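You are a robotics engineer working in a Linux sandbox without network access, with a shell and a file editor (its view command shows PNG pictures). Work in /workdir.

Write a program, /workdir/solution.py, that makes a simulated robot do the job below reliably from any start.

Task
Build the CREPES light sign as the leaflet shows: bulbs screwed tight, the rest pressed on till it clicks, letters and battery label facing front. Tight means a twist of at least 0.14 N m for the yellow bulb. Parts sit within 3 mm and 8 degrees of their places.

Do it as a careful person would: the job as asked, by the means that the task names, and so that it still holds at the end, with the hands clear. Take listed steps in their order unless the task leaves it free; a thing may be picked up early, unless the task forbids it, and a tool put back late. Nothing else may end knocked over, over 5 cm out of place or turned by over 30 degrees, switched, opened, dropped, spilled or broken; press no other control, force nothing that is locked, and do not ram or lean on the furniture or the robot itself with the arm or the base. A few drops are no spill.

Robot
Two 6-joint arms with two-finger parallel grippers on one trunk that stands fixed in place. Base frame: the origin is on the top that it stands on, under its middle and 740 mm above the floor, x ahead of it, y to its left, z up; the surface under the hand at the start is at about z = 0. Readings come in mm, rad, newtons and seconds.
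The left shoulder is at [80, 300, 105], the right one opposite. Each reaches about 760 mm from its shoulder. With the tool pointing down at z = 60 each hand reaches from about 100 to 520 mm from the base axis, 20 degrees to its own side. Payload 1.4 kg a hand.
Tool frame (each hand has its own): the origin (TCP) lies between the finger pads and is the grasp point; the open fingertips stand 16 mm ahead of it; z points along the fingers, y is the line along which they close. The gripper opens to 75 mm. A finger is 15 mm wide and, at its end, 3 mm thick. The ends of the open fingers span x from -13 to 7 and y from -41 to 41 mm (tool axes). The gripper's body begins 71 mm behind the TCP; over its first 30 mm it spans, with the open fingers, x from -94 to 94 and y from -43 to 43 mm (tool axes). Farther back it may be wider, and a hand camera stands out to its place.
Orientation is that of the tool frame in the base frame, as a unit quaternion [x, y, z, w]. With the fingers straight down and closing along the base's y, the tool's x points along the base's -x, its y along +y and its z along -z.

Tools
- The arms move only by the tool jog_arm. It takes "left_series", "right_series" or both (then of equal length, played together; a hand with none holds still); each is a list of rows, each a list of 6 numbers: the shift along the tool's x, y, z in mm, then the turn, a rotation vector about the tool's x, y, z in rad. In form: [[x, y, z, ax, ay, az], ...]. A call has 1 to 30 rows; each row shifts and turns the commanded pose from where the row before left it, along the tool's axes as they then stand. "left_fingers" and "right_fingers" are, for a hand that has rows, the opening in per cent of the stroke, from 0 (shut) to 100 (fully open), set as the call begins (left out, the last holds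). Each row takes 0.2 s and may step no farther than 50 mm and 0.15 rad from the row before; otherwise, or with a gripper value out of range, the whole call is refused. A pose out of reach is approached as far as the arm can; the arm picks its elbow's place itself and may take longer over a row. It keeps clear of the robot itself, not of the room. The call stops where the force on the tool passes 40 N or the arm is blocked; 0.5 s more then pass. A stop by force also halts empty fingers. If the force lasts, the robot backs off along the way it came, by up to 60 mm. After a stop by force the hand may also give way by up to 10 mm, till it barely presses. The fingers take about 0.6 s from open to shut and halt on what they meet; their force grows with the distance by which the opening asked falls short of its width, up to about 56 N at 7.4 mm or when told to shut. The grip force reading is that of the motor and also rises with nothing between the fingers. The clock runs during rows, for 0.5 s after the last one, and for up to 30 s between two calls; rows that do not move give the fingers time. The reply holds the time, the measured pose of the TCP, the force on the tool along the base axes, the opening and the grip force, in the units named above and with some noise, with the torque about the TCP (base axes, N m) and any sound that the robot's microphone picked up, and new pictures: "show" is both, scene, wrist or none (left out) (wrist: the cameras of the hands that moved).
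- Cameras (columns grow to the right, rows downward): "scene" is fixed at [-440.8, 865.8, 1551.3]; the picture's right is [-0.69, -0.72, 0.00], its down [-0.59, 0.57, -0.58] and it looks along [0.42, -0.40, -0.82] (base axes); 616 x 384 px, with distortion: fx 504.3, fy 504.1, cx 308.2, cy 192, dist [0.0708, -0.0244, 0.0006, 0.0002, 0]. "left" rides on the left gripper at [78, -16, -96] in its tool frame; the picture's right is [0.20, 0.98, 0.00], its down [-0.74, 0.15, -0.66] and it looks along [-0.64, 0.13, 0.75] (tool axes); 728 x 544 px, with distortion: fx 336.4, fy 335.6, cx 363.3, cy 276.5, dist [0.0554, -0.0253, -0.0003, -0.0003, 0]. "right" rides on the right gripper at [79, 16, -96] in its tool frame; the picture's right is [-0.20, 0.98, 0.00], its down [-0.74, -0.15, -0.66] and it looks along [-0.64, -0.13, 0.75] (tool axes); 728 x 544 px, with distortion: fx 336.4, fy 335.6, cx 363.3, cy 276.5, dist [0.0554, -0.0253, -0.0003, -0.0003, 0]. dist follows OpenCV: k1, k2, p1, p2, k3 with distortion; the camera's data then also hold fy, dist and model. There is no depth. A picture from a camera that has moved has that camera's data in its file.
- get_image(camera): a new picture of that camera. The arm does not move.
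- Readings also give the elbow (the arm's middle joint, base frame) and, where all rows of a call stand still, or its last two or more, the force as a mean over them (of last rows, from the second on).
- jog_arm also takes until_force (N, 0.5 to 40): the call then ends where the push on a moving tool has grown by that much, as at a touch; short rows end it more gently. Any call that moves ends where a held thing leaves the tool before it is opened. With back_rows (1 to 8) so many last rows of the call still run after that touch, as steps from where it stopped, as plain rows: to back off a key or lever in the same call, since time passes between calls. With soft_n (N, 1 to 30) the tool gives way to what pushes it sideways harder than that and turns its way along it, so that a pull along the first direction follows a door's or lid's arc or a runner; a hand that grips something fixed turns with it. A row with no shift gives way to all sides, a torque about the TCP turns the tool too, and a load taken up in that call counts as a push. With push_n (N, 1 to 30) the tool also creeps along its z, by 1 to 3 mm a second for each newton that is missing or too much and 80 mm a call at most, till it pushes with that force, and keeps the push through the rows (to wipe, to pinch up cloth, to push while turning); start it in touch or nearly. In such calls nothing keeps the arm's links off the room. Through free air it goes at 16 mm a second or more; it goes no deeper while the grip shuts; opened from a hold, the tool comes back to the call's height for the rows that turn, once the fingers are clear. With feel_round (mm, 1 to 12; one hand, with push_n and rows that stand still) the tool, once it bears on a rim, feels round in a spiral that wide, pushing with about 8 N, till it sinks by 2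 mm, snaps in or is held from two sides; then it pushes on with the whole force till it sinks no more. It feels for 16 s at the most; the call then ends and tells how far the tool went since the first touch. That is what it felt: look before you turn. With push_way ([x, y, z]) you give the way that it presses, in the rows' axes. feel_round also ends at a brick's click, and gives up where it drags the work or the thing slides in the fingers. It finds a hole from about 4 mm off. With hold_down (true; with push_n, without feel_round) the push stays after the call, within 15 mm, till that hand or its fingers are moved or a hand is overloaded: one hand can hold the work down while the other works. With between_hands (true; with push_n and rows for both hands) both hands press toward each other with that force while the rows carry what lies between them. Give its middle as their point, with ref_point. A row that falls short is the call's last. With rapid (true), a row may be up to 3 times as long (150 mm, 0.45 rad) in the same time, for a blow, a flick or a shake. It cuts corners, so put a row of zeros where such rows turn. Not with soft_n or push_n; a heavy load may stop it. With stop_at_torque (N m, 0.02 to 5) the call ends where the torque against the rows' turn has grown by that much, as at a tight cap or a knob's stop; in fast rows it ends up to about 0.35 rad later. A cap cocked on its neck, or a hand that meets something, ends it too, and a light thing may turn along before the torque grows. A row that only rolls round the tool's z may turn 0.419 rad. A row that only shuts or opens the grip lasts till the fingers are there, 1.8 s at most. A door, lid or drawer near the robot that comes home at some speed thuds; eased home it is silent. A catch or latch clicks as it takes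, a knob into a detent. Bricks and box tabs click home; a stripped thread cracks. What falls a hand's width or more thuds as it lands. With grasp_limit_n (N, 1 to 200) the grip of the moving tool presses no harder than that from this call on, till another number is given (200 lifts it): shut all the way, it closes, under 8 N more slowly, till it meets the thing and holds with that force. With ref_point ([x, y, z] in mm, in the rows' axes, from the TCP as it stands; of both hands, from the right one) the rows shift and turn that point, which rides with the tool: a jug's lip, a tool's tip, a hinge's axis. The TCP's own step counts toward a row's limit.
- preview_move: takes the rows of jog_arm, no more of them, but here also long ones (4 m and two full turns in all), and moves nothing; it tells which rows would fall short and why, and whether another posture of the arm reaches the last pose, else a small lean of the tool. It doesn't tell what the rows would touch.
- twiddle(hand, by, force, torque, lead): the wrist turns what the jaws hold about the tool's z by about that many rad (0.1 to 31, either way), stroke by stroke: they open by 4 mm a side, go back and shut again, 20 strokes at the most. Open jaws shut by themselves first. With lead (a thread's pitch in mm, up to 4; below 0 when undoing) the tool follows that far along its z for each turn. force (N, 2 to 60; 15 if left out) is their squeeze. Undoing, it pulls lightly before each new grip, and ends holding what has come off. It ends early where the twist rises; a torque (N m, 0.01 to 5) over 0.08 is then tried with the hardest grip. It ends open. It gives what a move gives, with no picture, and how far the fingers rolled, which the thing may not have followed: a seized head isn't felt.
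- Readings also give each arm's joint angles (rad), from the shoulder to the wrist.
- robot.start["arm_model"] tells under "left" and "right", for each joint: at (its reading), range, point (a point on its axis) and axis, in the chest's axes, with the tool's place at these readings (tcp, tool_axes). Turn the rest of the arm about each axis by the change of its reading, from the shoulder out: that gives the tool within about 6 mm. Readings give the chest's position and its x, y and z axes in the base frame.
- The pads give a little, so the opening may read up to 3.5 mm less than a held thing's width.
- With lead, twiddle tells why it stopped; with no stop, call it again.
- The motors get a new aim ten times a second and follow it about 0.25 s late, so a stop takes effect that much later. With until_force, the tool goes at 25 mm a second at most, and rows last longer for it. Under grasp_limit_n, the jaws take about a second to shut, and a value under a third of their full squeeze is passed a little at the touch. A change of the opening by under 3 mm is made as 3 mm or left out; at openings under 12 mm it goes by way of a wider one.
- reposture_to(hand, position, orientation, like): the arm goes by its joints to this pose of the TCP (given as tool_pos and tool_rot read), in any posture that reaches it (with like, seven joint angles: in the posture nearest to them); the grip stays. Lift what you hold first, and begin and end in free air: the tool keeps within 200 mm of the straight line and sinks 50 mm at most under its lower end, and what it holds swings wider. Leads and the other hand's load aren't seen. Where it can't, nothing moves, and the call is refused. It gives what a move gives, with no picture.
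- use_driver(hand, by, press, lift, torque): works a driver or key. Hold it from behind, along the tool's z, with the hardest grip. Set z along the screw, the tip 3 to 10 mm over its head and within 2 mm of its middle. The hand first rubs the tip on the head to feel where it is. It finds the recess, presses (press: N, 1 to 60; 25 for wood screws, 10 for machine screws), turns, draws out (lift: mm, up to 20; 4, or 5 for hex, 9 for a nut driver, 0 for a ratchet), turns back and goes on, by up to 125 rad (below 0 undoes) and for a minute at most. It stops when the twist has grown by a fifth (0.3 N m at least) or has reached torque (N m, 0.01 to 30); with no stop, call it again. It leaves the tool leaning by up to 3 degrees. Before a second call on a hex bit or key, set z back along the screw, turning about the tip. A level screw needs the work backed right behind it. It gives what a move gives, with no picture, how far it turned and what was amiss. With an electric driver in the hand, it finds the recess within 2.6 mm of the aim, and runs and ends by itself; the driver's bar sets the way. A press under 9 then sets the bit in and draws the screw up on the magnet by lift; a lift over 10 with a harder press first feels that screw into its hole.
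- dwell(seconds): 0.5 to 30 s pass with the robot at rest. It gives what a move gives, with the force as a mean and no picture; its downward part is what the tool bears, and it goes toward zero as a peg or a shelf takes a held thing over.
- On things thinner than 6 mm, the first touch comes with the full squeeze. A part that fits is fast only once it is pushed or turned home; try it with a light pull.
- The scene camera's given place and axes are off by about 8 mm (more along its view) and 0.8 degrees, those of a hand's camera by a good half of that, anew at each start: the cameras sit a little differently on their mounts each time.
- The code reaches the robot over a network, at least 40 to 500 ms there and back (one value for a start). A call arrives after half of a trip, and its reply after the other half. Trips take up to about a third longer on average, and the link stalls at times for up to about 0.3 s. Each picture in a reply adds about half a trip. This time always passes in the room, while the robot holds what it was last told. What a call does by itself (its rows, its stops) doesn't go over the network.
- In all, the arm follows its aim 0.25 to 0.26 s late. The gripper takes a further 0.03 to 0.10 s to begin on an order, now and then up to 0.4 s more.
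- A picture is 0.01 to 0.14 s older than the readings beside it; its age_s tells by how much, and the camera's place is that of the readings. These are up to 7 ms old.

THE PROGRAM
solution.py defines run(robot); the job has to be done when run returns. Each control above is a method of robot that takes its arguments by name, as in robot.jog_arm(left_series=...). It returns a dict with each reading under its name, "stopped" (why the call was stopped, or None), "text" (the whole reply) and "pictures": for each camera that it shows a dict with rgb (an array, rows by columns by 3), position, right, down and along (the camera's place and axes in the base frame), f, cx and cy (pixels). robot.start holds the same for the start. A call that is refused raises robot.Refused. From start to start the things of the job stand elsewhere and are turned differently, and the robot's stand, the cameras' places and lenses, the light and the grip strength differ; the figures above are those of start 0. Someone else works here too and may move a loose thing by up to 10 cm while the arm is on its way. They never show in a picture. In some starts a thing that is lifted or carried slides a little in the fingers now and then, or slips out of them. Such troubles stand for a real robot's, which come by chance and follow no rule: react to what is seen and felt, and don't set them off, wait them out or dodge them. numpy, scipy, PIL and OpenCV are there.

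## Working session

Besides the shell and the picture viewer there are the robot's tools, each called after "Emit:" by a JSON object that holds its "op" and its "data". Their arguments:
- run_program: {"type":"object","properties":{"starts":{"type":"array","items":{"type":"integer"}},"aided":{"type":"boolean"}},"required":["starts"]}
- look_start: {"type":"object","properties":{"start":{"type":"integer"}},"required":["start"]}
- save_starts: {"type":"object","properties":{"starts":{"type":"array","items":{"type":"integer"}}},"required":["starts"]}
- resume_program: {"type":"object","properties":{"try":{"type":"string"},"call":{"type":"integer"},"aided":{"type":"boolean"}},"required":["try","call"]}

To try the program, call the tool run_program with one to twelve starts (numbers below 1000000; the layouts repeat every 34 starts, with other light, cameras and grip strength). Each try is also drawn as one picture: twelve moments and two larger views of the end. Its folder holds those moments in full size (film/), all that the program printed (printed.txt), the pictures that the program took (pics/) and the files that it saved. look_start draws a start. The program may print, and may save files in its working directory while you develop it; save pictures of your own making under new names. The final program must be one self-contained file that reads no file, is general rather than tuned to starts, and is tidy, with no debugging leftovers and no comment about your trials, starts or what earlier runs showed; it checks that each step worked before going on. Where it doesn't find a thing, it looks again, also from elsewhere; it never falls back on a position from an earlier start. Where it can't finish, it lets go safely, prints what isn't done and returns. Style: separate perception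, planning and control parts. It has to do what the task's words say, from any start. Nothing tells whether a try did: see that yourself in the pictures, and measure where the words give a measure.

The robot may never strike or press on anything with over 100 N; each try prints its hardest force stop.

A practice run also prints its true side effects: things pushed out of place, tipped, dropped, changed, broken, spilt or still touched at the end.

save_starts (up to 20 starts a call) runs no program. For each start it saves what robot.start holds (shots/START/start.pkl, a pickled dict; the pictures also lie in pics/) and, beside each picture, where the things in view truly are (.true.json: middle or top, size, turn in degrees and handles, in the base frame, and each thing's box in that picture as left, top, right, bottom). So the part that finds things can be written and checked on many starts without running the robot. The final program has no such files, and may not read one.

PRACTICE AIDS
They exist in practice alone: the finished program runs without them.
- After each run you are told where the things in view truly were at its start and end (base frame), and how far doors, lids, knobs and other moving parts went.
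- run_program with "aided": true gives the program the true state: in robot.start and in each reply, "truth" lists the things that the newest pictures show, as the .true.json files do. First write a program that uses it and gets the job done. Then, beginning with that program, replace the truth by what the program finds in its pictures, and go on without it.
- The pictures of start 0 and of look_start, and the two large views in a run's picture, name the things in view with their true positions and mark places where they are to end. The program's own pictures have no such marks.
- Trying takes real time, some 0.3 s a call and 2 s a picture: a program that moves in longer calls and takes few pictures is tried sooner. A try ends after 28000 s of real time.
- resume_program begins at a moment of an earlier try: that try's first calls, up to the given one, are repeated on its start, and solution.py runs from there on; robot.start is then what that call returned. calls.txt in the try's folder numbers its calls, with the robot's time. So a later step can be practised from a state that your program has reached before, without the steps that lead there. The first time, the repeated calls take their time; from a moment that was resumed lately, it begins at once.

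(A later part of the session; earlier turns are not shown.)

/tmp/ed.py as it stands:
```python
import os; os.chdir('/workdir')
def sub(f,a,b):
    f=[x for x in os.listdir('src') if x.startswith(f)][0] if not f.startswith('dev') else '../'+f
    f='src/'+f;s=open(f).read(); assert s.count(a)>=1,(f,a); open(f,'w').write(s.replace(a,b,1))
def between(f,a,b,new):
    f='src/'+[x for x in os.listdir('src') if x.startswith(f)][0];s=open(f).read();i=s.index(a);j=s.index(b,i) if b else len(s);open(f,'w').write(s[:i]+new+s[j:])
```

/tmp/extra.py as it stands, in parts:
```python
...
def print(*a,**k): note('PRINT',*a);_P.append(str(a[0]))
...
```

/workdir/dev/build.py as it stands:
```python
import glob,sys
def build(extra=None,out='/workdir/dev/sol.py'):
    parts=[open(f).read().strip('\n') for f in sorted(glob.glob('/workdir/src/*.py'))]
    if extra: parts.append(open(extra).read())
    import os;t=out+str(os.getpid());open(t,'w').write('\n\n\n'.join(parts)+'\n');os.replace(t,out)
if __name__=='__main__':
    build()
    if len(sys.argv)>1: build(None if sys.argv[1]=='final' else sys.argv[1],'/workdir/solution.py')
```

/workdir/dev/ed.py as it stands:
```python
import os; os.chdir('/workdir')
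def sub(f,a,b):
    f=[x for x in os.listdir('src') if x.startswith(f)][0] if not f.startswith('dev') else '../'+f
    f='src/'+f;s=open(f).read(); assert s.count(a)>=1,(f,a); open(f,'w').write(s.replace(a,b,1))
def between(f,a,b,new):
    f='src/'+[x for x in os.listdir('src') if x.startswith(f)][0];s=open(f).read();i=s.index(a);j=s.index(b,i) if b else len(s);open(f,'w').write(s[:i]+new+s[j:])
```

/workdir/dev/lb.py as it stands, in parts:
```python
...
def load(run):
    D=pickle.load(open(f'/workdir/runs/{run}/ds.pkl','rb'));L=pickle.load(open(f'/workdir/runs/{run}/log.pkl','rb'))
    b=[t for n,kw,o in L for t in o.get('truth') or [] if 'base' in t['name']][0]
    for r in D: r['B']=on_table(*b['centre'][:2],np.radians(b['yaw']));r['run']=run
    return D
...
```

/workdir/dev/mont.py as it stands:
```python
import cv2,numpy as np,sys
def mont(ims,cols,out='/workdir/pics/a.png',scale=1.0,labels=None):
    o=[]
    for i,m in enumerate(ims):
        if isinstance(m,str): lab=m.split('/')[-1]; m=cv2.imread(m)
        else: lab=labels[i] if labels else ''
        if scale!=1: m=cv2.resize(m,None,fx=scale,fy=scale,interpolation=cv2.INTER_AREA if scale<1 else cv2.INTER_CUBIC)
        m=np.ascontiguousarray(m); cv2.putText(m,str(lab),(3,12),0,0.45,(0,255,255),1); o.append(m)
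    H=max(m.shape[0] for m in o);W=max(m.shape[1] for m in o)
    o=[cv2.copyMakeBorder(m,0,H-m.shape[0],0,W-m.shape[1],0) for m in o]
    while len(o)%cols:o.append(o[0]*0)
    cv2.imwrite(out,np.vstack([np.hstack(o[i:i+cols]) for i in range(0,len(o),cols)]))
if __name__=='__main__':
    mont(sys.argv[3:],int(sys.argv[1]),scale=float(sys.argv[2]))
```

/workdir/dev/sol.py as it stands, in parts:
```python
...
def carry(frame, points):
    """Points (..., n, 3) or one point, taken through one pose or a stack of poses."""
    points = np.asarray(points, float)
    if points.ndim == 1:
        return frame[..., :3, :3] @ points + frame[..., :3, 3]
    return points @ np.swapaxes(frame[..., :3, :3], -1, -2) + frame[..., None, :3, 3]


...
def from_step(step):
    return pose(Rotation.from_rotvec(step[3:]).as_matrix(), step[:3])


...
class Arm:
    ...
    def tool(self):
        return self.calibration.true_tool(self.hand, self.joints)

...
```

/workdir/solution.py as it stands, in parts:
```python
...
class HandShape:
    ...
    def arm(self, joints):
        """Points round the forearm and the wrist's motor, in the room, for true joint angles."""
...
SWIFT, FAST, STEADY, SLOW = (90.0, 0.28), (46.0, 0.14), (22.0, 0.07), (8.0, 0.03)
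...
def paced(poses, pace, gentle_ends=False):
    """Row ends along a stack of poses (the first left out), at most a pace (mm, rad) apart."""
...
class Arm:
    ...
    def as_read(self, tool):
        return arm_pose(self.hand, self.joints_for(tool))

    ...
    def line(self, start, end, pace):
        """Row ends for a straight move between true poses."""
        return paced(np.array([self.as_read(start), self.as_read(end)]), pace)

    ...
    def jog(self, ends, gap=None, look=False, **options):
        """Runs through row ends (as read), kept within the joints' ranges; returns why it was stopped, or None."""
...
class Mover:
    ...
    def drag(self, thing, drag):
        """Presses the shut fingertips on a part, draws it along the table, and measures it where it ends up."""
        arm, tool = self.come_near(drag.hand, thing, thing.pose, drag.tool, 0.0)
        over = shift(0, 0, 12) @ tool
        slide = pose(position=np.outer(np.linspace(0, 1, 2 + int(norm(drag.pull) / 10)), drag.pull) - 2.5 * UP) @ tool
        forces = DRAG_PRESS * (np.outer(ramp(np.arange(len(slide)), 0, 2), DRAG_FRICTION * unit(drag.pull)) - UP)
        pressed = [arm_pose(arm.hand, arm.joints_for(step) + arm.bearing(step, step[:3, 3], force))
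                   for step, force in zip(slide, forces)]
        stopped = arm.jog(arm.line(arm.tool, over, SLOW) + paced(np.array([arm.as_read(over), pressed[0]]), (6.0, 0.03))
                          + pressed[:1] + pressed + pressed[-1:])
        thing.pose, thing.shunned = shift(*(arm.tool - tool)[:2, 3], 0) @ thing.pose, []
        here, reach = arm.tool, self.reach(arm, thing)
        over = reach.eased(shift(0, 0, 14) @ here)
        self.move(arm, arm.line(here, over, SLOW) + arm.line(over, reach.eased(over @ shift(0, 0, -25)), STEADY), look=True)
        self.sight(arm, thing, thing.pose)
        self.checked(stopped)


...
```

View /workdir/pics/a.png

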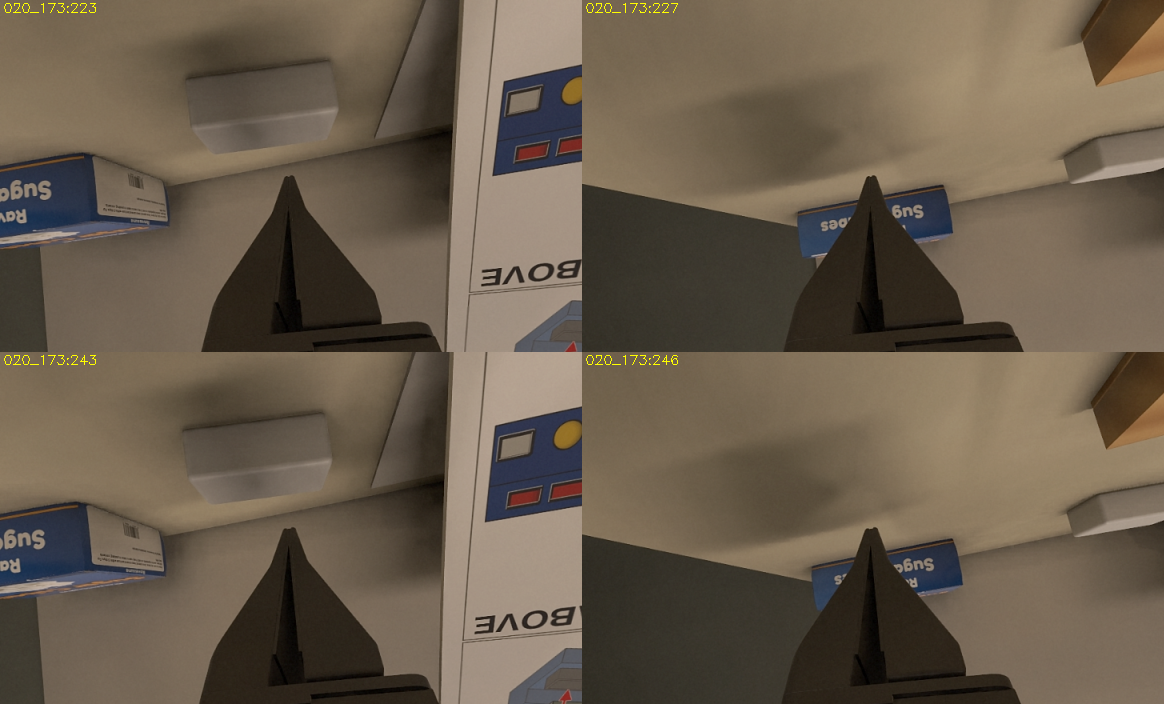

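```bash
cd /workdir; sed -n 222,232p runs/020_start173/calls.txt | cut -c1-400; cat dev/tr3.py | head -40; cat src/86*.py
```

```text
222 721.2 s jog_arm
223 725.1 s jog_arm
224 727.5 s jog_arm
225 733.1 s jog_arm
226 738.0 s jog_arm
227 740.0 s jog_arm
228 742.6 s jog_arm
229 745.0 s jog_arm
230 750.6 s jog_arm
231 755.3 s jog_arm
232 761.9 s jog_arm
from u import *
for a in sys.argv[1:]:
    r,c=a.split(':');run=r.replace('_','_start');L=pickle.load(open(f'/workdir/runs/{run}/log.pkl','rb'));lo,hi=(map(int,c.split('-')) if '-' in c else (int(c),int(c)));print(a)
    for i in range(lo,hi+1):
        n,kw,o=L[i];h='left' if 'left_series' in kw else 'right';rows=np.array(kw.get(h+'_series',[[0]*6]))
        T=tool(o,h);print(' ',i,h[0],len(rows),'sum',rows.sum(0)[:3].round(1),{k:v for k,v in kw.items() if 'series' not in k},'pos',T[:3,3].round(1),'lean %.0f'%(57.3*np.arccos(-T[2,2])),'F',o[h+'_wrist_force'],'gap',o[h+'_finger_gap'],(o['stopped'] or '')[:30])
# ----------------------------------------------------------------------------------------------
# Planning: which part to move next, and how
# ----------------------------------------------------------------------------------------------

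NEIGHBOURHOOD, FLAT_TOP = 210.0, 45.0


def lift_at(thing):
    """How far a part has to go straight up from where it rests."""
    if thing.seat:
        return thing.seat.lead + 8.0
    return 24.0 if thing.kind.name == "bulb" or thing.bottom > 15.0 else 12.0


def fewest_transfers(thing):
    """A battery has to be left where its label can be read before it goes to its seat."""
    return 2 if thing.kind.name == "battery" and not thing.oriented else 1


def label_shows(frames):
    """Whether the hands' cameras can see the front of a battery that has these poses."""
    sideways = np.sum(frames[..., :2, 1] * unit(frames[..., :2, 3]), -1) > -0.1
    return sideways & (np.abs(frames[..., 2, 2]) > 0.9) | (frames[..., 2, 1] < -0.9)


class Strategist:
    """Plans transfers and drags for the parts as the room now holds them."""

    def __init__(self, room, kinds, reaches, random):
        self.room, self.kinds, self.reaches, self.random = room, kinds, reaches, random
        self.daring = 0

    def station_at(self, seat, cost=0.0):
        return Station(self.kinds[seat.kind].alike(self.room.calibration.base @ seat.frame), seat.lead + 10.0, cost, seat)

    def layovers(self, thing, seat=None, any_rest=False):
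        """The stations at which a part can be left on its way to a seat."""
        kind = thing.kind
        if kind.name == "bulb":
            return [self.station_at(other, 0.5) for other in self.room.empty_seats(kind) if other is not seat]
        present = nearest_rest(kind, thing.pose)[0]
        rests = [rest for number, rest in enumerate(kind.rests) if number < kind.layovers or rest is present
                 or any_rest and not kind.round]
        stations = [Station(shift(*place, 0) @ SPINS @ rest, 12.0,
                            0.002 * max(0.0, 110.0 - width) + self.random.uniform(0, 0.01 + 0.1 * self.daring))
                    for place, width in self.room.free_spots(thing) for rest in rests if width > 62 or abs(rest[2, 2]) > 0.9]
        if kind.name == "battery" and not thing.oriented:
            for station in stations:
                station.cost += 1.5 * ~label_shows(station.poses)
        return stations

    def _chain(self, thing, layovers, goals, **options):
        here = Station(thing.kind.alike(thing.pose), lift_at(thing), seat=thing.seat)
        return TransferPlanner(thing.kind, self.reaches(thing), here, layovers, goals, thing.shunned, **options).plan()

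    def to_seat(self, things, seat):
        """The part with the cheapest chain of transfers to a seat, and that chain (empty if there is none)."""
        plans = [(*self._chain(thing, self.layovers(thing, seat), [self.station_at(seat)], fewest=fewest_transfers(thing)), thing)
                 for thing in things]
        _, chain, thing = min(plans, key=lambda plan: (plan[0], foot_distance(plan[2].middle)))
        return thing, chain

    def rescue(self, thing, seat):
        """The first transfer of a chain to a seat that may use any grip and any rest, or None."""
        kind, reaches, lift = thing.kind, self.reaches(thing), lift_at(thing)
        kind = kind.with_grips(kind.grips + grips_with_room(reaches, kind.spare_grips, thing.pose, lift))
        here = Station(kind.alike(thing.pose), lift, seat=thing.seat, tight=True)
        chain = TransferPlanner(kind, reaches, here, self.layovers(thing, seat, any_rest=True), [self.station_at(seat)],
                                thing.shunned, fewest_transfers(thing)).plan()[1]
        return chain[0] if chain else None

    def shut_in(self, thing, seat):
        """Whether no hand has room to hold a part in a seat."""
        station = self.station_at(seat)
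        return not TransferPlanner(thing.kind, self.reaches(thing), station, [], [station]).plan()[1]

    def coming(self, thing):
        """The parts that will be on the base by the time that a part has its turn."""
        seats = self.room.seats[:self.room.seats.index(self.room.empty_seats(thing.kind)[-1])]
        return [Thing(self.kinds[seat.kind], self.room.calibration.base @ seat.frame) for seat in seats]

    def gets_hemmed_in(self, thing):
        """Whether the sign, as it grows, will stand in the way of a part that lies near it or far beyond it."""
        loose = [other for other in self.room.things if not other.seat]
        off_base = np.abs(carry(inverse(self.room.calibration.base), thing.middle)[:2]) - [210.0, 75.0]
        at_risk = off_base.max() < 150.0 or foot_distance(thing.middle) > 560.0
        return at_risk and not good_grips(self.reaches(*loose, coming=self.coming(thing)), thing.kind, thing.pose)

    def aside(self, thing, place):
        """A transfer that leaves a part lying well away from a place, or None."""
        goals = [station for station in self.layovers(thing) if norm((station.poses[0, :3, 3] - place)[:2]) > NEIGHBOURHOOD + 40.0]
        for station in goals:
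            station.cost += 0.5 * (carry(station.poses[0], thing.kind.shell)[:, 2].max() > FLAT_TOP)
        chain = goals and self._chain(thing, [], goals, later_reaches=self.reaches(thing, coming=self.coming(thing)))[1]
        return chain[0] if chain else None

    def drag(self, thing, anyhow=False, away_from=None):
        """A drag that brings a lying part to or toward where it can be taken well, or (anyhow) elsewhere; or None."""
        kind, frame = thing.kind, thing.pose
        if kind.name == "bulb" or thing.top > FLAT_TOP or thing.seat:
            return None
        reaches, later = self.reaches(thing), self.reaches(thing, coming=self.coming(thing))
        planner = DragPlanner(kind, frame, Terrain(self.room.heights([thing])), later, self.random)
        rankings = [planner.anywhere] if anyhow else [planner.to_grips, planner.toward_grips]
        if away_from is not None and good_grips(later, kind, frame):
            rankings = [lambda: planner.away_from(away_from)]
        return next(filter(None, (drag_along(reaches, kind, frame, pull) for ranking in rankings for pull in ranking())), None)

    def neighbours(self, thing, place):
        """The other loose parts near a place, the nearest first."""
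        others = [other for other in self.room.things if other is not thing and not other.seat and other.kind.name != "bulb"]
        others.sort(key=lambda other: norm((other.middle - place)[:2]))
        return [other for other in others if norm((other.middle - place)[:2]) < NEIGHBOURHOOD]
```

```bash
cd /workdir/dev; python3 tr3.py 020_173:222-228 020_173:243-247 020_173:338-344; cat ../src/70*.py
```

```text
020_173:222-228
  222 r 16 sum [ 121.4   98.5 -119.8] {'right_fingers': 0.0} pos [409.2 -78.4 181.1] lean 24 F [1.8, 1.7, 1.6] gap 0.0 
  223 r 15 sum [ -76.3 -262.7  208.7] {'right_fingers': 0.0, 'show': 'wrist'} pos [ 661.3 -323.8   72.3] lean 46 F [-2.8, 1.2, -0.1] gap 0.0 
  224 r 6 sum [0. 0. 0.] {'show': 'wrist'} pos [ 661.4 -323.8   72.4] lean 46 F [-2.1, 0.2, 0.1] gap 0.0 
  225 r 21 sum [ 57.7 -60.3  32.1] {} pos [ 643.9 -380.3   16.9] lean 40 F [0.6, 0.3, 0.5] gap 0.0 
  226 r 20 sum [  49.5 -160.8  -49.6] {} pos [ 553.5 -529.2   17.1] lean 40 F [0.7, -0.5, 0.4] gap 0.0 
  227 r 5 sum [-13.1   2.4 -32.5] {'show': 'wrist'} pos [ 540.5 -529.4   47. ] lean 41 F [3.0, -1.7, -0.4] gap 0.0 
  228 r 6 sum [0. 0. 0.] {'show': 'wrist'} pos [ 540.3 -529.3   46.8] lean 41 F [2.1, -1.3, -1.5] gap 0.0 
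020_173:243-247
  243 r 26 sum [189.   24.3 139.1] {'right_fingers': 0.0, 'show': 'wrist'} pos [ 662.7 -322.    74.6] lean 46 F [-0.4, 0.9, 1.1] gap 0.0 
  244 r 22 sum [ 61.5 -69.1  31.1] {} pos [ 643.  -383.7   16.9] lean 40 F [2.8, 0.7, 2.0] gap 0.0 
  245 r 21 sum [  56.6 -166.5  -56.6] {} pos [ 541.  -539.9   16.8] lean 40 F [-1.4, 1.6, -0.3] gap 0.0 
  246 r 5 sum [-12.9   3.7 -31.4] {'show': 'wrist'} pos [ 527.5 -539.8   46.2] lean 40 F [1.8, -0.6, 0.4] gap 0.0 
  247 r 6 sum [0. 0. 0.] {'show': 'wrist'} pos [ 527.4 -539.9   46.2] lean 40 F [1.1, 0.0, -0.7] gap 0.0 
020_173:338-344
  338 r 22 sum [-48.4  86.  266.7] {'right_fingers': 0.0, 'show': 'wrist'} pos [ 685.4 -351.6   66.2] lean 57 F [-2.3, 1.7, -0.3] gap 0.0 
  339 r 18 sum [ 32.9 -45.1  24.9] {} pos [ 696.4 -350.5   38.8] lean 57 F [4.9, 1.3, 9.4] gap 0.0 
  340 r 17 sum [  -0.  -101.8 -106. ] {} pos [ 595.7 -461.2   38.5] lean 57 F [1.3, 2.4, 7.5] gap 0.0 
  341 r 5 sum [-24.7  32.1 -32.1] {'show': 'wrist'} pos [ 578.8 -469.4   62.2] lean 57 F [2.4, -1.2, 0.3] gap 0.0 
  342 r 13 sum [-4.5 19.6 -4.4] {'right_fingers': 0.0, 'show': 'wrist'} pos [ 584.1 -438.1   80.1] lean 29 F [-0.7, 0.7, -1.1] gap 0.0 
  343 r 26 sum [123.9 -44.   32.8] {} pos [ 536.7 -544.2   42.3] lean 29 F [4.6, 1.8, 9.0] gap 0.0 
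  344 r 5 sum [-26.  -22.1 -42.8] {'show': 'wrist'} pos [ 527.2 -541.6   77.8] lean 29 F [1.8, -0.4, 0.4] gap 0.0 
# ----------------------------------------------------------------------------------------------
# Control: the arms
# ----------------------------------------------------------------------------------------------

MOST_ROWS = 30
SWIFT, FAST, STEADY, SLOW = (90.0, 0.28), (46.0, 0.14), (22.0, 0.07), (8.0, 0.03)
# How far a joint's aim runs ahead before it follows (rad), and how hard it then presses (N m per rad).
SLACK, STIFFNESS = np.radians([0.1, 0.4, 0.4, 0.3, 0.4, 0.2]), np.array([330.0, 330.0, 330.0, 13.0, 13.0, 13.0])


class Setback(Exception):
    """A step did not go as planned; the caller looks again and plans anew."""


def paced(poses, pace, gentle_ends=False):
    """Row ends along a stack of poses (the first left out), at most a pace (mm, rad) apart."""
    steps = to_step(inverse(poses[:-1]) @ poses[1:])
    lengths = np.maximum(np.linalg.norm(steps[:, :3], axis=1) / pace[0], np.linalg.norm(steps[:, 3:], axis=1) / pace[1])
    marks = np.concatenate([[0.0], np.cumsum(lengths + 1e-9)])
    sizes = np.ones(int(np.ceil(marks[-1])))
    if gentle_ends:
        sizes = np.concatenate([[0.4], sizes, [0.4]])
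    ends = []
    for mark in np.cumsum(sizes) / sizes.sum() * marks[-1]:
        k = min(np.searchsorted(marks, mark), len(poses) - 1) - 1
        ends.append(blend(poses[k], poses[k + 1], (mark - marks[k]) / (marks[k + 1] - marks[k])))
    return ends


class Arm:
    """One arm: its readings, its true pose, and moves given as true poses."""

    def __init__(self, rig, hand):
        self.rig, self.hand, self.calibration = rig, hand, rig.calibration
        self.shape = HandShape(hand)
        self.aim = self.reading
        self.mount, self.mount_support = None, 0.0

    def value(self, name):
        return self.rig.reply[f"{self.hand}_{name}"]

    @property
    def reading(self):
        return pose(Rotation.from_quat(self.value("tool_rot")).as_matrix(), self.value("tool_pos"))

    @property
    def joints(self):
        return arm_joints(self.hand, self.reading)

    @property
    def tool(self):
        return self.calibration.true_tool(self.hand, self.joints)

    @property
    def gap(self):
        return self.value("finger_gap")

    def joints_for(self, tool):
        return self.calibration.read_joints(self.hand, tool)

    def as_read(self, tool):
        return arm_pose(self.hand, self.joints_for(tool))

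    def bearing(self, tool, point, force):
        """What to add to the joints' aim so that the tool, held up at a pose, exerts a force at a point."""
        _, points, axes = arm_chain(self.hand, self.joints_for(tool))
        return 1e-3 * np.sum(np.cross(point - points, force) * axes, -1) / STIFFNESS

    def astray(self, end):
        """Whether the tool is farther from a row end than the joints' slack explains."""
        distance, angle = apart(self.reading, end)
        return distance > 9.0 or angle > 0.06

    @property
    def strained(self):
        """Whether the force on the tool is more than the joints' friction explains."""
        return norm(self.value("wrist_force")) > 12.0

    def line(self, start, end, pace):
        """Row ends for a straight move between true poses."""
        return paced(np.array([self.as_read(start), self.as_read(end)]), pace)

    def way(self, joints, pace=FAST):
        """Row ends for a route given in joint angles."""
        return paced(arm_pose(self.hand, joints), pace, gentle_ends=True)

    def rows(self, ends, longest):
        """The rows that lead from the present aim through these poses."""
        rows = []
        for start, end in zip([self.aim] + ends, ends):
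            stops = [start] + paced(np.array([start, end]), longest)
            rows += [to_step(inverse(a) @ b).round(5).tolist() for a, b in zip(stops, stops[1:])]
        return rows

    def jog(self, ends, gap=None, look=False, **options):
        """Runs through row ends (as read), kept within the joints' ranges; returns why it was stopped, or None."""
        ends = list(arm_pose(self.hand, np.clip(arm_joints(self.hand, np.array(ends)), *JOINT_RANGE)))
        rows = self.rows(ends, (147.0, 0.44) if options.get("rapid") else (49.0, 0.148))
        if gap is not None:
            options[f"{self.hand}_fingers"] = float(np.clip(100 * gap / STROKE, 0, 100))
        for chunk in np.array_split(np.arange(len(rows)), -(-len(rows) // MOST_ROWS)):
            if look and chunk[-1] == len(rows) - 1:
                options["show"] = "wrist"
            reply = self.rig.call("jog_arm", **{f"{self.hand}_series": [rows[k] for k in chunk]}, **options)
            halted = reply["stopped"] or next((key for key in reply if "out of reach" in key), None)
            if halted:
                self.aim = self.reading
                return reply["stopped"] or (halted if self.astray(ends[-1]) else None)
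        self.aim = ends[-1]
        return None

    def resume(self):
        """Takes the aim back to where the tool is, after it has not got to a row end."""
        if self.strained:
            self.jog([self.reading])
        self.aim = self.reading

    def grip(self, gap, **options):
        return self.jog([self.aim], gap, **options)

    def correct(self, tool, pace=SLOW, look=False):
        """Moves the aim by as much as the tool is off a true pose."""
        ends = paced(np.array([self.aim, self.aim @ inverse(self.reading) @ self.as_read(tool)]), pace)
        return self.jog(ends + ends[-1:] * look, look=look)


class Descent:
    """Comes down to tool poses the same way each time, so that the joints' slack repeats and can be allowed for."""

    def __init__(self, arm, tool):
        back = arm.joints_for(shift(0, 0, 7.0) @ tool) - arm.joints_for(tool)
        self.arm, self.back = arm, np.copysign(np.maximum(np.abs(back), 2.4 * SLACK), back)
        self.lag, self.hovers = -np.copysign(SLACK, back), 0

    def aim_for(self, tool, extra=0.0):
        return arm_pose(self.arm.hand, self.arm.joints_for(tool) + self.lag + extra)

    def hover(self, tool, look=True):
        """Goes to a pose in free air and notes how far the joints stay behind; returns what stopped it, or None."""
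        over, end = self.aim_for(tool, self.back), self.aim_for(tool)
        ends = paced(np.array([self.arm.aim, over]), (12.0, 0.04)) + [over] + paced(np.array([over, end]), (4.0, 0.03))
        stopped = self.arm.jog(ends + [end], look=look)
        if not stopped and self.arm.astray(end):
            self.arm.resume()
            return "something is in the way"
        self.hovers += 1
        self.lag += (arm_joints(self.arm.hand, self.arm.aim) - self.arm.joints - self.lag) * (0.8 if self.hovers == 1 else 0.55)
        return stopped

    def sink(self, tool):
        return self.arm.jog(paced(np.array([self.arm.aim, self.aim_for(tool)]), (4.0, 0.03)))

    def bear(self, tool, point, force):
        """Aims so that the tool, held up at a pose, presses straight down at a point with that force."""
        start, end = self.arm.aim, self.aim_for(tool, self.arm.bearing(tool, point, -force * UP))
        return self.arm.jog([blend(start, end, share) for share in (0.3, 0.6, 0.8, 1.0, 1.0)])


class Rig:
    """The robot: its two arms, its last reply and what is known of its errors."""

    def __init__(self, robot):
        self.robot, self.reply, self.heard = robot, robot.start, ""
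        self.calibration = Calibration()
        self.arms = {hand: Arm(self, hand) for hand in HANDS}

    def call(self, name, **arguments):
        try:
            self.reply = getattr(self.robot, name)(**arguments)
        except self.robot.Refused as refusal:
            raise Setback(f"a move was refused: {refusal}") from None
        self.heard += str(self.reply.get("heard") or "")
        return self.reply

    @property
    def clicked(self):
        return "snap" in self.heard or "click" in self.heard

    def links(self, seeing):
        """Sets of points whose hulls hold the robot's post and arms, but for one arm's wrist and hand."""
        cube = np.array(list(product((-1.0, 1.0), repeat=3)))
        chains = [(np.array([[0.0, 0.0, 20.0], [-220.0, 0.0, 600.0]]), 32.0)]
        for hand, arm in self.arms.items():
            tool, points, _ = arm_chain(hand, self.calibration.true_joints(hand, arm.joints))
            chain = np.vstack([points[0] * [1, 1, 0.3], points[1:5], carry(tool, [-40.0, 0.0, -30.0])])
            chains.append((chain[:4] if arm is seeing else chain, 42.0))
        for chain, radius in chains:
            for start, end in zip(chain, chain[1:]):
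                yield (np.linspace(start, end, 8)[:, None] + radius * cube).reshape(-1, 3)

    def shot(self, hand, wait=False):
        """A hand's picture: that of the last reply if it has one, else (or after a wait) a new one."""
        if wait or hand not in (self.reply.get("pictures") or {}):
            self.arms[hand].jog([self.arms[hand].aim] * (6 if wait else 1), look=True)
        return self.reply["pictures"][hand]
```

```bash
cd /workdir; for r in runs/020_* runs/018_* runs/016_* runs/015_*; do n=$(grep -c " DRAG " $r/notes.txt); m=$(grep -c "dragged to" $r/notes.txt); echo "$r drags $n ok $m"; done; grep -h -A6 " DRAG " runs/020_*/notes.txt runs/018_*/notes.txt | grep -E "DRAG|dragged|PRINT" | cut -c1-150 | head -120
```

```text
runs/020_start170 drags 2 ok 1
runs/020_start171 drags 2 ok 2
runs/020_start172 drags 3 ok 3
runs/020_start173 drags 17 ok 3
runs/020_start175 drags 1 ok 1
runs/020_start179 drags 1 ok 1
runs/020_start183 drags 3 ok 3
runs/020_start187 drags 2 ok 2
runs/020_start189 drags 1 ok 1
runs/020_start190 drags 1 ok 1
runs/020_start191 drags 1 ok 1
runs/020_start199 drags 0 ok 0
runs/018_start106 drags 7 ok 3
runs/018_start108 drags 187 ok 17
runs/018_start109 drags 10 ok 1
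runs/018_start110 drags 2 ok 2
runs/018_start112 drags 0 ok 0
runs/018_start113 drags 2 ok 2
runs/018_start114 drags 2 ok 1
runs/018_start116 drags 2 ok 2
runs/018_start117 drags 0 ok 0
runs/018_start118 drags 0 ok 0
runs/018_start120 drags 3 ok 3
runs/018_start135 drags 0 ok 0
runs/016_start34 drags 3 ok 1
runs/016_start35 drags 5 ok 4
runs/016_start36 drags 3 ok 3
runs/016_start37 drags 5 ok 2
runs/016_start39 drags 1 ok 1
runs/016_start43 drags 1 ok 1
runs/016_start47 drags 6 ok 3
runs/016_start56 drags 30 ok 7
runs/016_start63 drags 0 ok 0
runs/016_start64 drags 8 ok 0
runs/016_start65 drags 0 ok 0
runs/016_start66 drags 0 ok 0
runs/015_start17 drags 2 ok 2
runs/015_start18 drags 14 ok 14
runs/015_start19 drags 2 ok 1
runs/015_start20 drags 1 ok 1
runs/015_start21 drags 2 ok 2
runs/015_start23 drags 1 ok 1
runs/015_start24 drags 3 ok 1
runs/015_start25 drags 0 ok 0
runs/015_start26 drags 2 ok 2
runs/015_start27 drags 1 ok 1
runs/015_start28 drags 5 ok 3
runs/015_start29 drags  ok 
21 102s DRAG P [680. 330.  13.] away_from left [-117.   26.    0.] 45 cpu 1.2
25 119s PRINT P: the P is not where it was
27 124s DRAG P [660. 347.  13.] away_from left [-100.  -10.    0.] 40 cpu 1.1
30 139s   dragged to [576. 336.  13.]
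34 174s DRAG P [581. 273.  13.] away_from left [-49.  34.   0.] 11 cpu 1.6
38 190s   dragged to [541. 299.  13.]
38 190s DRAG E [695. 353.  13.] away_from left [-163.   76.    0.] 34 cpu 0.9
42 205s   dragged to [543. 429.  13.]
25 134s DRAG P [595. 111.  13.] away_from left [-82. -57.   0.] 17 cpu 1.2
28 152s   dragged to [521.  43.  13.]
28 152s DRAG E [806. 368.  13.] away_from left [-47.  88.   0.] 68 cpu 1.3
31 169s   dragged to [760. 453.  13.]
31 169s DRAG E [760. 453.  13.] away_from left [-138.   22.    0.] 57 cpu 0.5
35 184s   dragged to [627. 472.  13.]
24 108s DRAG battery [ 688. -357.   15.] away_from None cpu 0.8
24 108s DRAG battery [ 688. -357.   15.] away_from None cpu 0.8
24 108s DRAG battery [ 688. -357.   15.] away_from None cpu 0.7
221 712s DRAG battery [ 688. -357.   15.] right [-129. -203.    0.] 45 cpu 1.6
233 766s DRAG battery [ 684. -360.   15.] right [-132. -201.    0.] 45 cpu 1.6
242 806s DRAG battery [ 691. -358.   15.] right [-147. -215.    0.] 45 cpu 1.6
247 835s PRINT battery: the battery is not where it was
254 866s DRAG battery [ 689. -361.   15.] right [-109. -191.    0.] 45 cpu 1.9
265 921s DRAG battery [ 692. -362.   15.] right [-132. -200.    0.] 45 cpu 1.6
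278 987s DRAG battery [ 695. -363.   15.] right [-180. -215.    0.] 45 cpu 1.2
283 1016s PRINT battery: the battery is not where it was
287 1033s DRAG battery [ 700. -362.   15.] right [-133. -200.    0.] 45 cpu 1.7
292 1059s PRINT battery: the battery is not where it was
298 1087s DRAG battery [ 700. -358.   15.] right [-147. -215.    0.] 45 cpu 1.2
303 1112s PRINT battery: the battery is not where it was
310 1147s DRAG battery [ 700. -363.   15.] right [-114. -112.    0.] 45 cpu 1.5
315 1174s PRINT battery: the battery is not where it was
317 1179s DRAG battery [ 704. -363.   15.] right [-139. -196.    0.] 45 cpu 1.5
322 1202s PRINT battery: the battery is not where it was
327 1226s DRAG battery [ 704. -363.   15.] right [-107. -169.    0.] 45 cpu 1.3
337 1270s DRAG battery [ 714. -362.   15.] right [-125. -129.    0.] 57 cpu 2.1
341 1292s   dragged to [ 591. -479.   15.]
341 1292s DRAG battery [ 591. -479.   15.] right [-70. -97.   0.] 28 cpu 1.5
346 1314s DRAG battery [ 530. -578.   15.] right [-39.  46.   0.] 22 cpu 1.1
350 1330s   dragged to [ 501. -542.   15.]
31 164s DRAG P [662. 421.  13.] away_from left [-132.  -47.    0.] 28 cpu 0.9
34 178s   dragged to [539. 379.  13.]
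22 112s DRAG R [577.  52.  13.] away_from left [ -56. -106.    0.] 28 cpu 3.6
25 130s   dragged to [531. -59.  13.]
29 157s DRAG battery [ 557. -140.   15.] away_from right [-18. 279.   0.] 40 cpu 2.2
36 188s DRAG battery [553. 153.  15.] away_from left [ 26. 138.   0.] 17 cpu 1.7
41 213s   dragged to [594. 279.  15.]
41 213s DRAG battery [594. 279.  15.] away_from left [-51.  32.   0.] 22 cpu 0.6
44 225s   dragged to [555. 307.  15.]
22 119s DRAG E [642. 292.  13.] away_from left [-90.  44.   0.] 34 cpu 1.4
26 136s   dragged to [563. 333.  13.]
26 136s DRAG knob [ 601. -309.   11.] away_from right [-33. -50.   0.] 28 cpu 1.9
31 157s   dragged to [ 583. -351.   11.]
24 124s DRAG knob [ 597. -116.   10.] away_from right [-57.  18.   0.] 17 cpu 4.9
338 1043s DRAG P [519. 582.  13.] left [-33. -73.   0.] 17 cpu 1.6
341 1058s   dragged to [492. 508.  13.]
20 111s DRAG E [712. 276.  13.] away_from left [-136.  -85.    0.] 40 cpu 1.0
25 130s   dragged to [587. 192.  13.]
20 82s DRAG battery [ 543. -157.   15.] False None cpu 0.8
20 82s DRAG knob [ 575. -589.   10.] False right [-62.  51.   0.] 22 cpu 2.6
25 129s DRAG battery [ 543. -157.   15.] False None cpu 0.7
25 129s DRAG battery [ 543. -157.   15.] False None cpu 0.6
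213 677s DRAG battery [ 543. -157.   15.] False None cpu 0.6
214 683s DRAG battery [ 543. -157.   15.] False right [ -5. -40.   0.] 22 cpu 3.8
218 703s   dragged to [ 550. -192.   15.]
218 703s DRAG battery [ 550. -192.   15.] False right [  13. -280.    0.] 22 cpu 1.2
224 730s   dragged to [ 574. -467.   15.]
19 81s DRAG P [547. 100.  13.] False left [-39.  70.   0.] 17 cpu 0.8
25 129s   dragged to [523. 164.  13.]
298 1031s DRAG C [345. 140.  22.] False None cpu 0.0
306 1085s DRAG C [345. 140.  22.] False None cpu 0.0
306 1085s DRAG E [436. 110.  13.] False left [23. 33.  0.] 0 cpu 1.3
309 1098s   dragged to [452. 140.  13.]
309 1098s DRAG C [345. 140.  22.] False None cpu 0.0
309 1098s DRAG E [452. 140.  13.] False left [-6. 40.  0.] 0 cpu 1.1
312 1111s   dragged to [446. 180.  13.]
312 1111s DRAG C [345. 140.  22.] False None cpu 0.0
312 1111s DRAG E [446. 180.  13.] False left [18. 36.  0.] 0 cpu 1.6
315 1126s   dragged to [455. 212.  13.]
315 1126s DRAG C [345. 140.  22.] False None cpu 0.0
315 1126s DRAG E [455. 212.  13.] False left [20. 35.  0.] 0 cpu 1.8
318 1139s   dragged to [467. 241.  13.]
318 1139s DRAG C [345. 140.  22.] False None cpu 0.0
318 1139s DRAG E [467. 241.  13.] False left [23. 33.  0.] 0 cpu 1.9
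321 1152s   dragged to [482. 271.  13.]
321 1152s DRAG C [345. 140.  22.] False None cpu 0.0
321 1152s DRAG P [523. 164.  13.] False left [-40.  -1.   0.] 0 cpu 1.4
324 1167s   dragged to [492. 161.  13.]
324 1167s DRAG C [345. 140.  22.] False None cpu 0.0
324 1167s DRAG P [492. 161.  13.] False left [-39.   9.   0.] 0 cpu 1.7
327 1180s   dragged to [461. 163.  13.]
327 1180s DRAG C [345. 140.  22.] False None cpu 0.0
327 1180s DRAG P [461. 163.  13.] False left [40.  0.  0.] 0 cpu 1.5
330 1194s   dragged to [493. 161.  13.]
330 1194s DRAG C [345. 140.  22.] False None cpu 0.0
330 1194s DRAG P [493. 161.  13.] False left [-40.   2.   0.] 0 cpu 1.6
333 1207s   dragged to [460. 159.  13.]
333 1207s DRAG C [345. 140.  22.] False None cpu 0.0
333 1207s DRAG P [460. 159.  13.] False left [40.  2.  0.] 0 cpu 1.6
336 1221s   dragged to [490. 159.  13.]
336 1221s DRAG C [345. 140.  22.] False None cpu 0.0
336 1221s DRAG P [490. 159.  13.] False left [-39.   8.   0.] 0 cpu 1.4
339 1234s   dragged to [459. 161.  13.]
339 1234s DRAG C [345. 140.  22.] False None cpu 0.0
339 1234s DRAG P [459. 161.  13.] False left [40.  4.  0.] 0 cpu 1.4
342 1247s   dragged to [488. 164.  13.]
342 1247s DRAG C [345. 140.  22.] False None cpu 0.0
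342 1247s DRAG P [488. 164.  13.] False left [-40.   3.   0.] 0 cpu 1.4
345 1261s   dragged to [460. 162.  13.]
345 1261s DRAG C [345. 140.  22.] False None cpu 0.0
345 1261s DRAG P [460. 162.  13.] False left [39.  9.  0.] 0 cpu 1.5
348 1274s   dragged to [489. 169.  13.]
348 1274s DRAG C [345. 140.  22.] False None cpu 0.0
348 1274s DRAG P [489. 169.  13.] False left [-38. -13.   0.] 0 cpu 1.4
351 1288s   dragged to [458. 152.  13.]
351 1288s DRAG C [345. 140.  22.] False None cpu 0.0
351 1288s DRAG P [458. 152.  13.] False left [40.  0.  0.] 0 cpu 1.6
354 1300s   dragged to [495. 148.  13.]
414 1509s DRAG C [345. 140.  22.] False None cpu 0.0
422 1534s DRAG C [345. 140.  22.] False None cpu 0.0
422 1534s DRAG C [345. 140.  22.] True None cpu 0.0grep: runs/015_start29/notes.txt: No such file or directory
grep: runs/015_start29/notes.txt: No such file or directory
```

```bash
cd /workdir/dev; cat > /tmp/d1.py <<'E'
import sys; sys.path.insert(0,'/workdir/dev')
from u import *
import sol
from sol import *
L=pickle.load(open('/workdir/runs/020_start173/log.pkl','rb'))
for c in (225,339):
    T=tool(L[c-1][2],'right')
    print(c)
    for r in L[c][1]['right_series']:
        T=T@from_step(np.array(r))
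        print('  tip',carry(T,[6.7,0,16.2]).round(1),'lean %.1f'%(57.3*np.arccos(-T[2,2])))
E
python3 /tmp/d1.py
```

```text
225
  tip [ 674.3 -324.5   51.8] lean 45.7
  tip [ 680.5 -324.7   48.1] lean 45.8
  tip [ 686.6 -324.9   44.4] lean 45.8
  tip [ 692.8 -325.    40.7] lean 45.8
  tip [ 699.  -325.2   37. ] lean 45.9
  tip [ 696.1 -324.8   32.1] lean 45.1
  tip [ 693.2 -324.4   27.2] lean 44.3
  tip [ 690.4 -324.1   22.3] lean 43.5
  tip [ 687.5 -323.7   17.5] lean 42.7
  tip [ 684.6 -323.3   12.6] lean 41.9
  tip [ 681.7 -322.9    7.7] lean 41.1
  tip [ 678.9 -322.5    2.8] lean 40.3
  tip [ 676.  -322.1   -2. ] lean 39.5
  tip [ 676.  -322.1   -2. ] lean 39.5
  tip [ 676.  -322.1   -2. ] lean 39.5
  tip [ 667.9 -335.2   -3.8] lean 38.8
  tip [ 659.8 -348.2   -5.3] lean 38.1
  tip [ 655.  -356.1   -5.2] lean 38.1
  tip [ 650.1 -364.    -5. ] lean 38.1
  tip [ 645.3 -371.9   -4.9] lean 38.1
  tip [ 640.6 -379.8   -4.7] lean 38.2
339
  tip [ 699.9 -339.5   51.7] lean 57.0
  tip [ 705.7 -335.8   49.3] lean 57.0
  tip [ 711.5 -332.1   46.9] lean 57.0
  tip [ 717.3 -328.3   44.4] lean 57.0
  tip [ 723.1 -324.6   42. ] lean 57.0
  tip [ 720.8 -324.7   36.7] lean 56.3
  tip [ 718.6 -324.8   31.4] lean 55.5
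  tip [ 716.3 -325.    26.1] lean 54.8
  tip [ 714.1 -325.1   20.8] lean 54.0
  tip [ 711.8 -325.2   15.6] lean 53.3
  tip [ 709.5 -325.3   10.3] lean 52.5
  tip [ 707.3 -325.4    5. ] lean 51.8
  tip [ 705.  -325.5   -0.3] lean 51.1
  tip [ 705.  -325.5   -0.3] lean 51.1
  tip [ 705.  -325.5   -0.3] lean 51.1
  tip [ 697.  -335.3   -2.5] lean 50.3
  tip [ 688.9 -345.1   -4.5] lean 49.7
  tip [ 682.8 -351.8   -4.1] lean 49.7
```

```bash
cd /workdir; python3 - <<'E'
import sys; sys.path.insert(0,'/workdir/dev')
from ed import *
sub('80','''        stopped = arm.jog(arm.line(arm.tool, over, SLOW) + paced(np.array([arm.as_read(over), pressed[0]]), (6.0, 0.03))
                          + pressed[:1] + pressed + pressed[-1:])
''','''        touch_down = paced(np.array([arm.as_read(over), arm.as_read(slide[0]), pressed[0]]), (6.0, 0.03))
        stopped = arm.jog(arm.line(arm.tool, over, SLOW) + touch_down + pressed[:1] + pressed + pressed[-1:])
''')
E
python3 dev/build.py; python3 dev/build.py final; python3 -m py_compile solution.py && wc -l solution.py; head -30 solution.py; grep -nE "open\(|pickle|truth|np\.load|imwrite|notes" solution.py; tail -12 solution.py
mkdir -p runs/src021; cp src/*.py runs/src021/; cp solution.py runs/sol021.py
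cd dev; timeout 500 python3 dry.py 3 2>&1 | tail -8
```

```text
3325 solution.py
"""Builds the CREPES light sign: bulbs, dimmer knob, battery pack and letters, in the leaflet's order."""

from dataclasses import dataclass, field, replace
from functools import cached_property
from itertools import product

import cv2
import numpy as np
from numpy.linalg import norm
from scipy import ndimage
from scipy.spatial import ConvexHull
from scipy.spatial.transform import Rotation


# ----------------------------------------------------------------------------------------------
# Geometry and arm kinematics (mm, rad; poses are 4 x 4 matrices and may be stacked)
# ----------------------------------------------------------------------------------------------

HANDS = ("left", "right")
SIDE = {"left": 1.0, "right": -1.0}
OTHER = {"left": "right", "right": "left"}
UP = np.array([0.0, 0.0, 1.0])

ARM_FOOT = np.array([60.0, 300.0, 105.0])
SHOULDER_OFFSET, UPPER_ARM, FOREARM, FOREARM_BEND, WRIST_LINK = 20.0, 264.0, 252.2, 0.2402, 74.0
WRIST_TO_TCP = np.array([44.0, 0.0, 166.2])
# The joints' ranges; then narrowed to keep off the stretched elbow, the wrist's singularity and the post.
JOINT_RANGE = np.array([[-2.58, -1.535, 0.28, -1.535, 0.04, -2.058], [3.01, 2.058, 3.05, 1.535, 3.1, 2.058]])
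JOINT_LOW = np.array([-1.9, -0.9, 0.42, -1.536, 0.35, -2.059])
JOINT_HIGH = np.array([1.6, 2.059, 2.8, 1.52, 2.79, 2.059])
1737:        """Goes to a pose in free air and notes how far the joints stay behind; returns what stopped it, or None."""
            print("Not done: " + ", ".join(seat.name for seat in self.open_seats()))
        else:
            print("The sign is built.")


def run(robot):
    job = Job(robot)
    try:
        job.build()
    except Setback as setback:
        print(f"Stopped: {setback}")
    job.finish()
3 OK 1143s 386c 98p cpu194 ~b57/160 bu:r7 bu:r0 bu:r0 bu:r7 kn:r15 ba:?~b22/100~b22/60rlllr0 C:llr35 R:llr21 E:lr14 P:lr14 E:lr7 S:lr7 0
```

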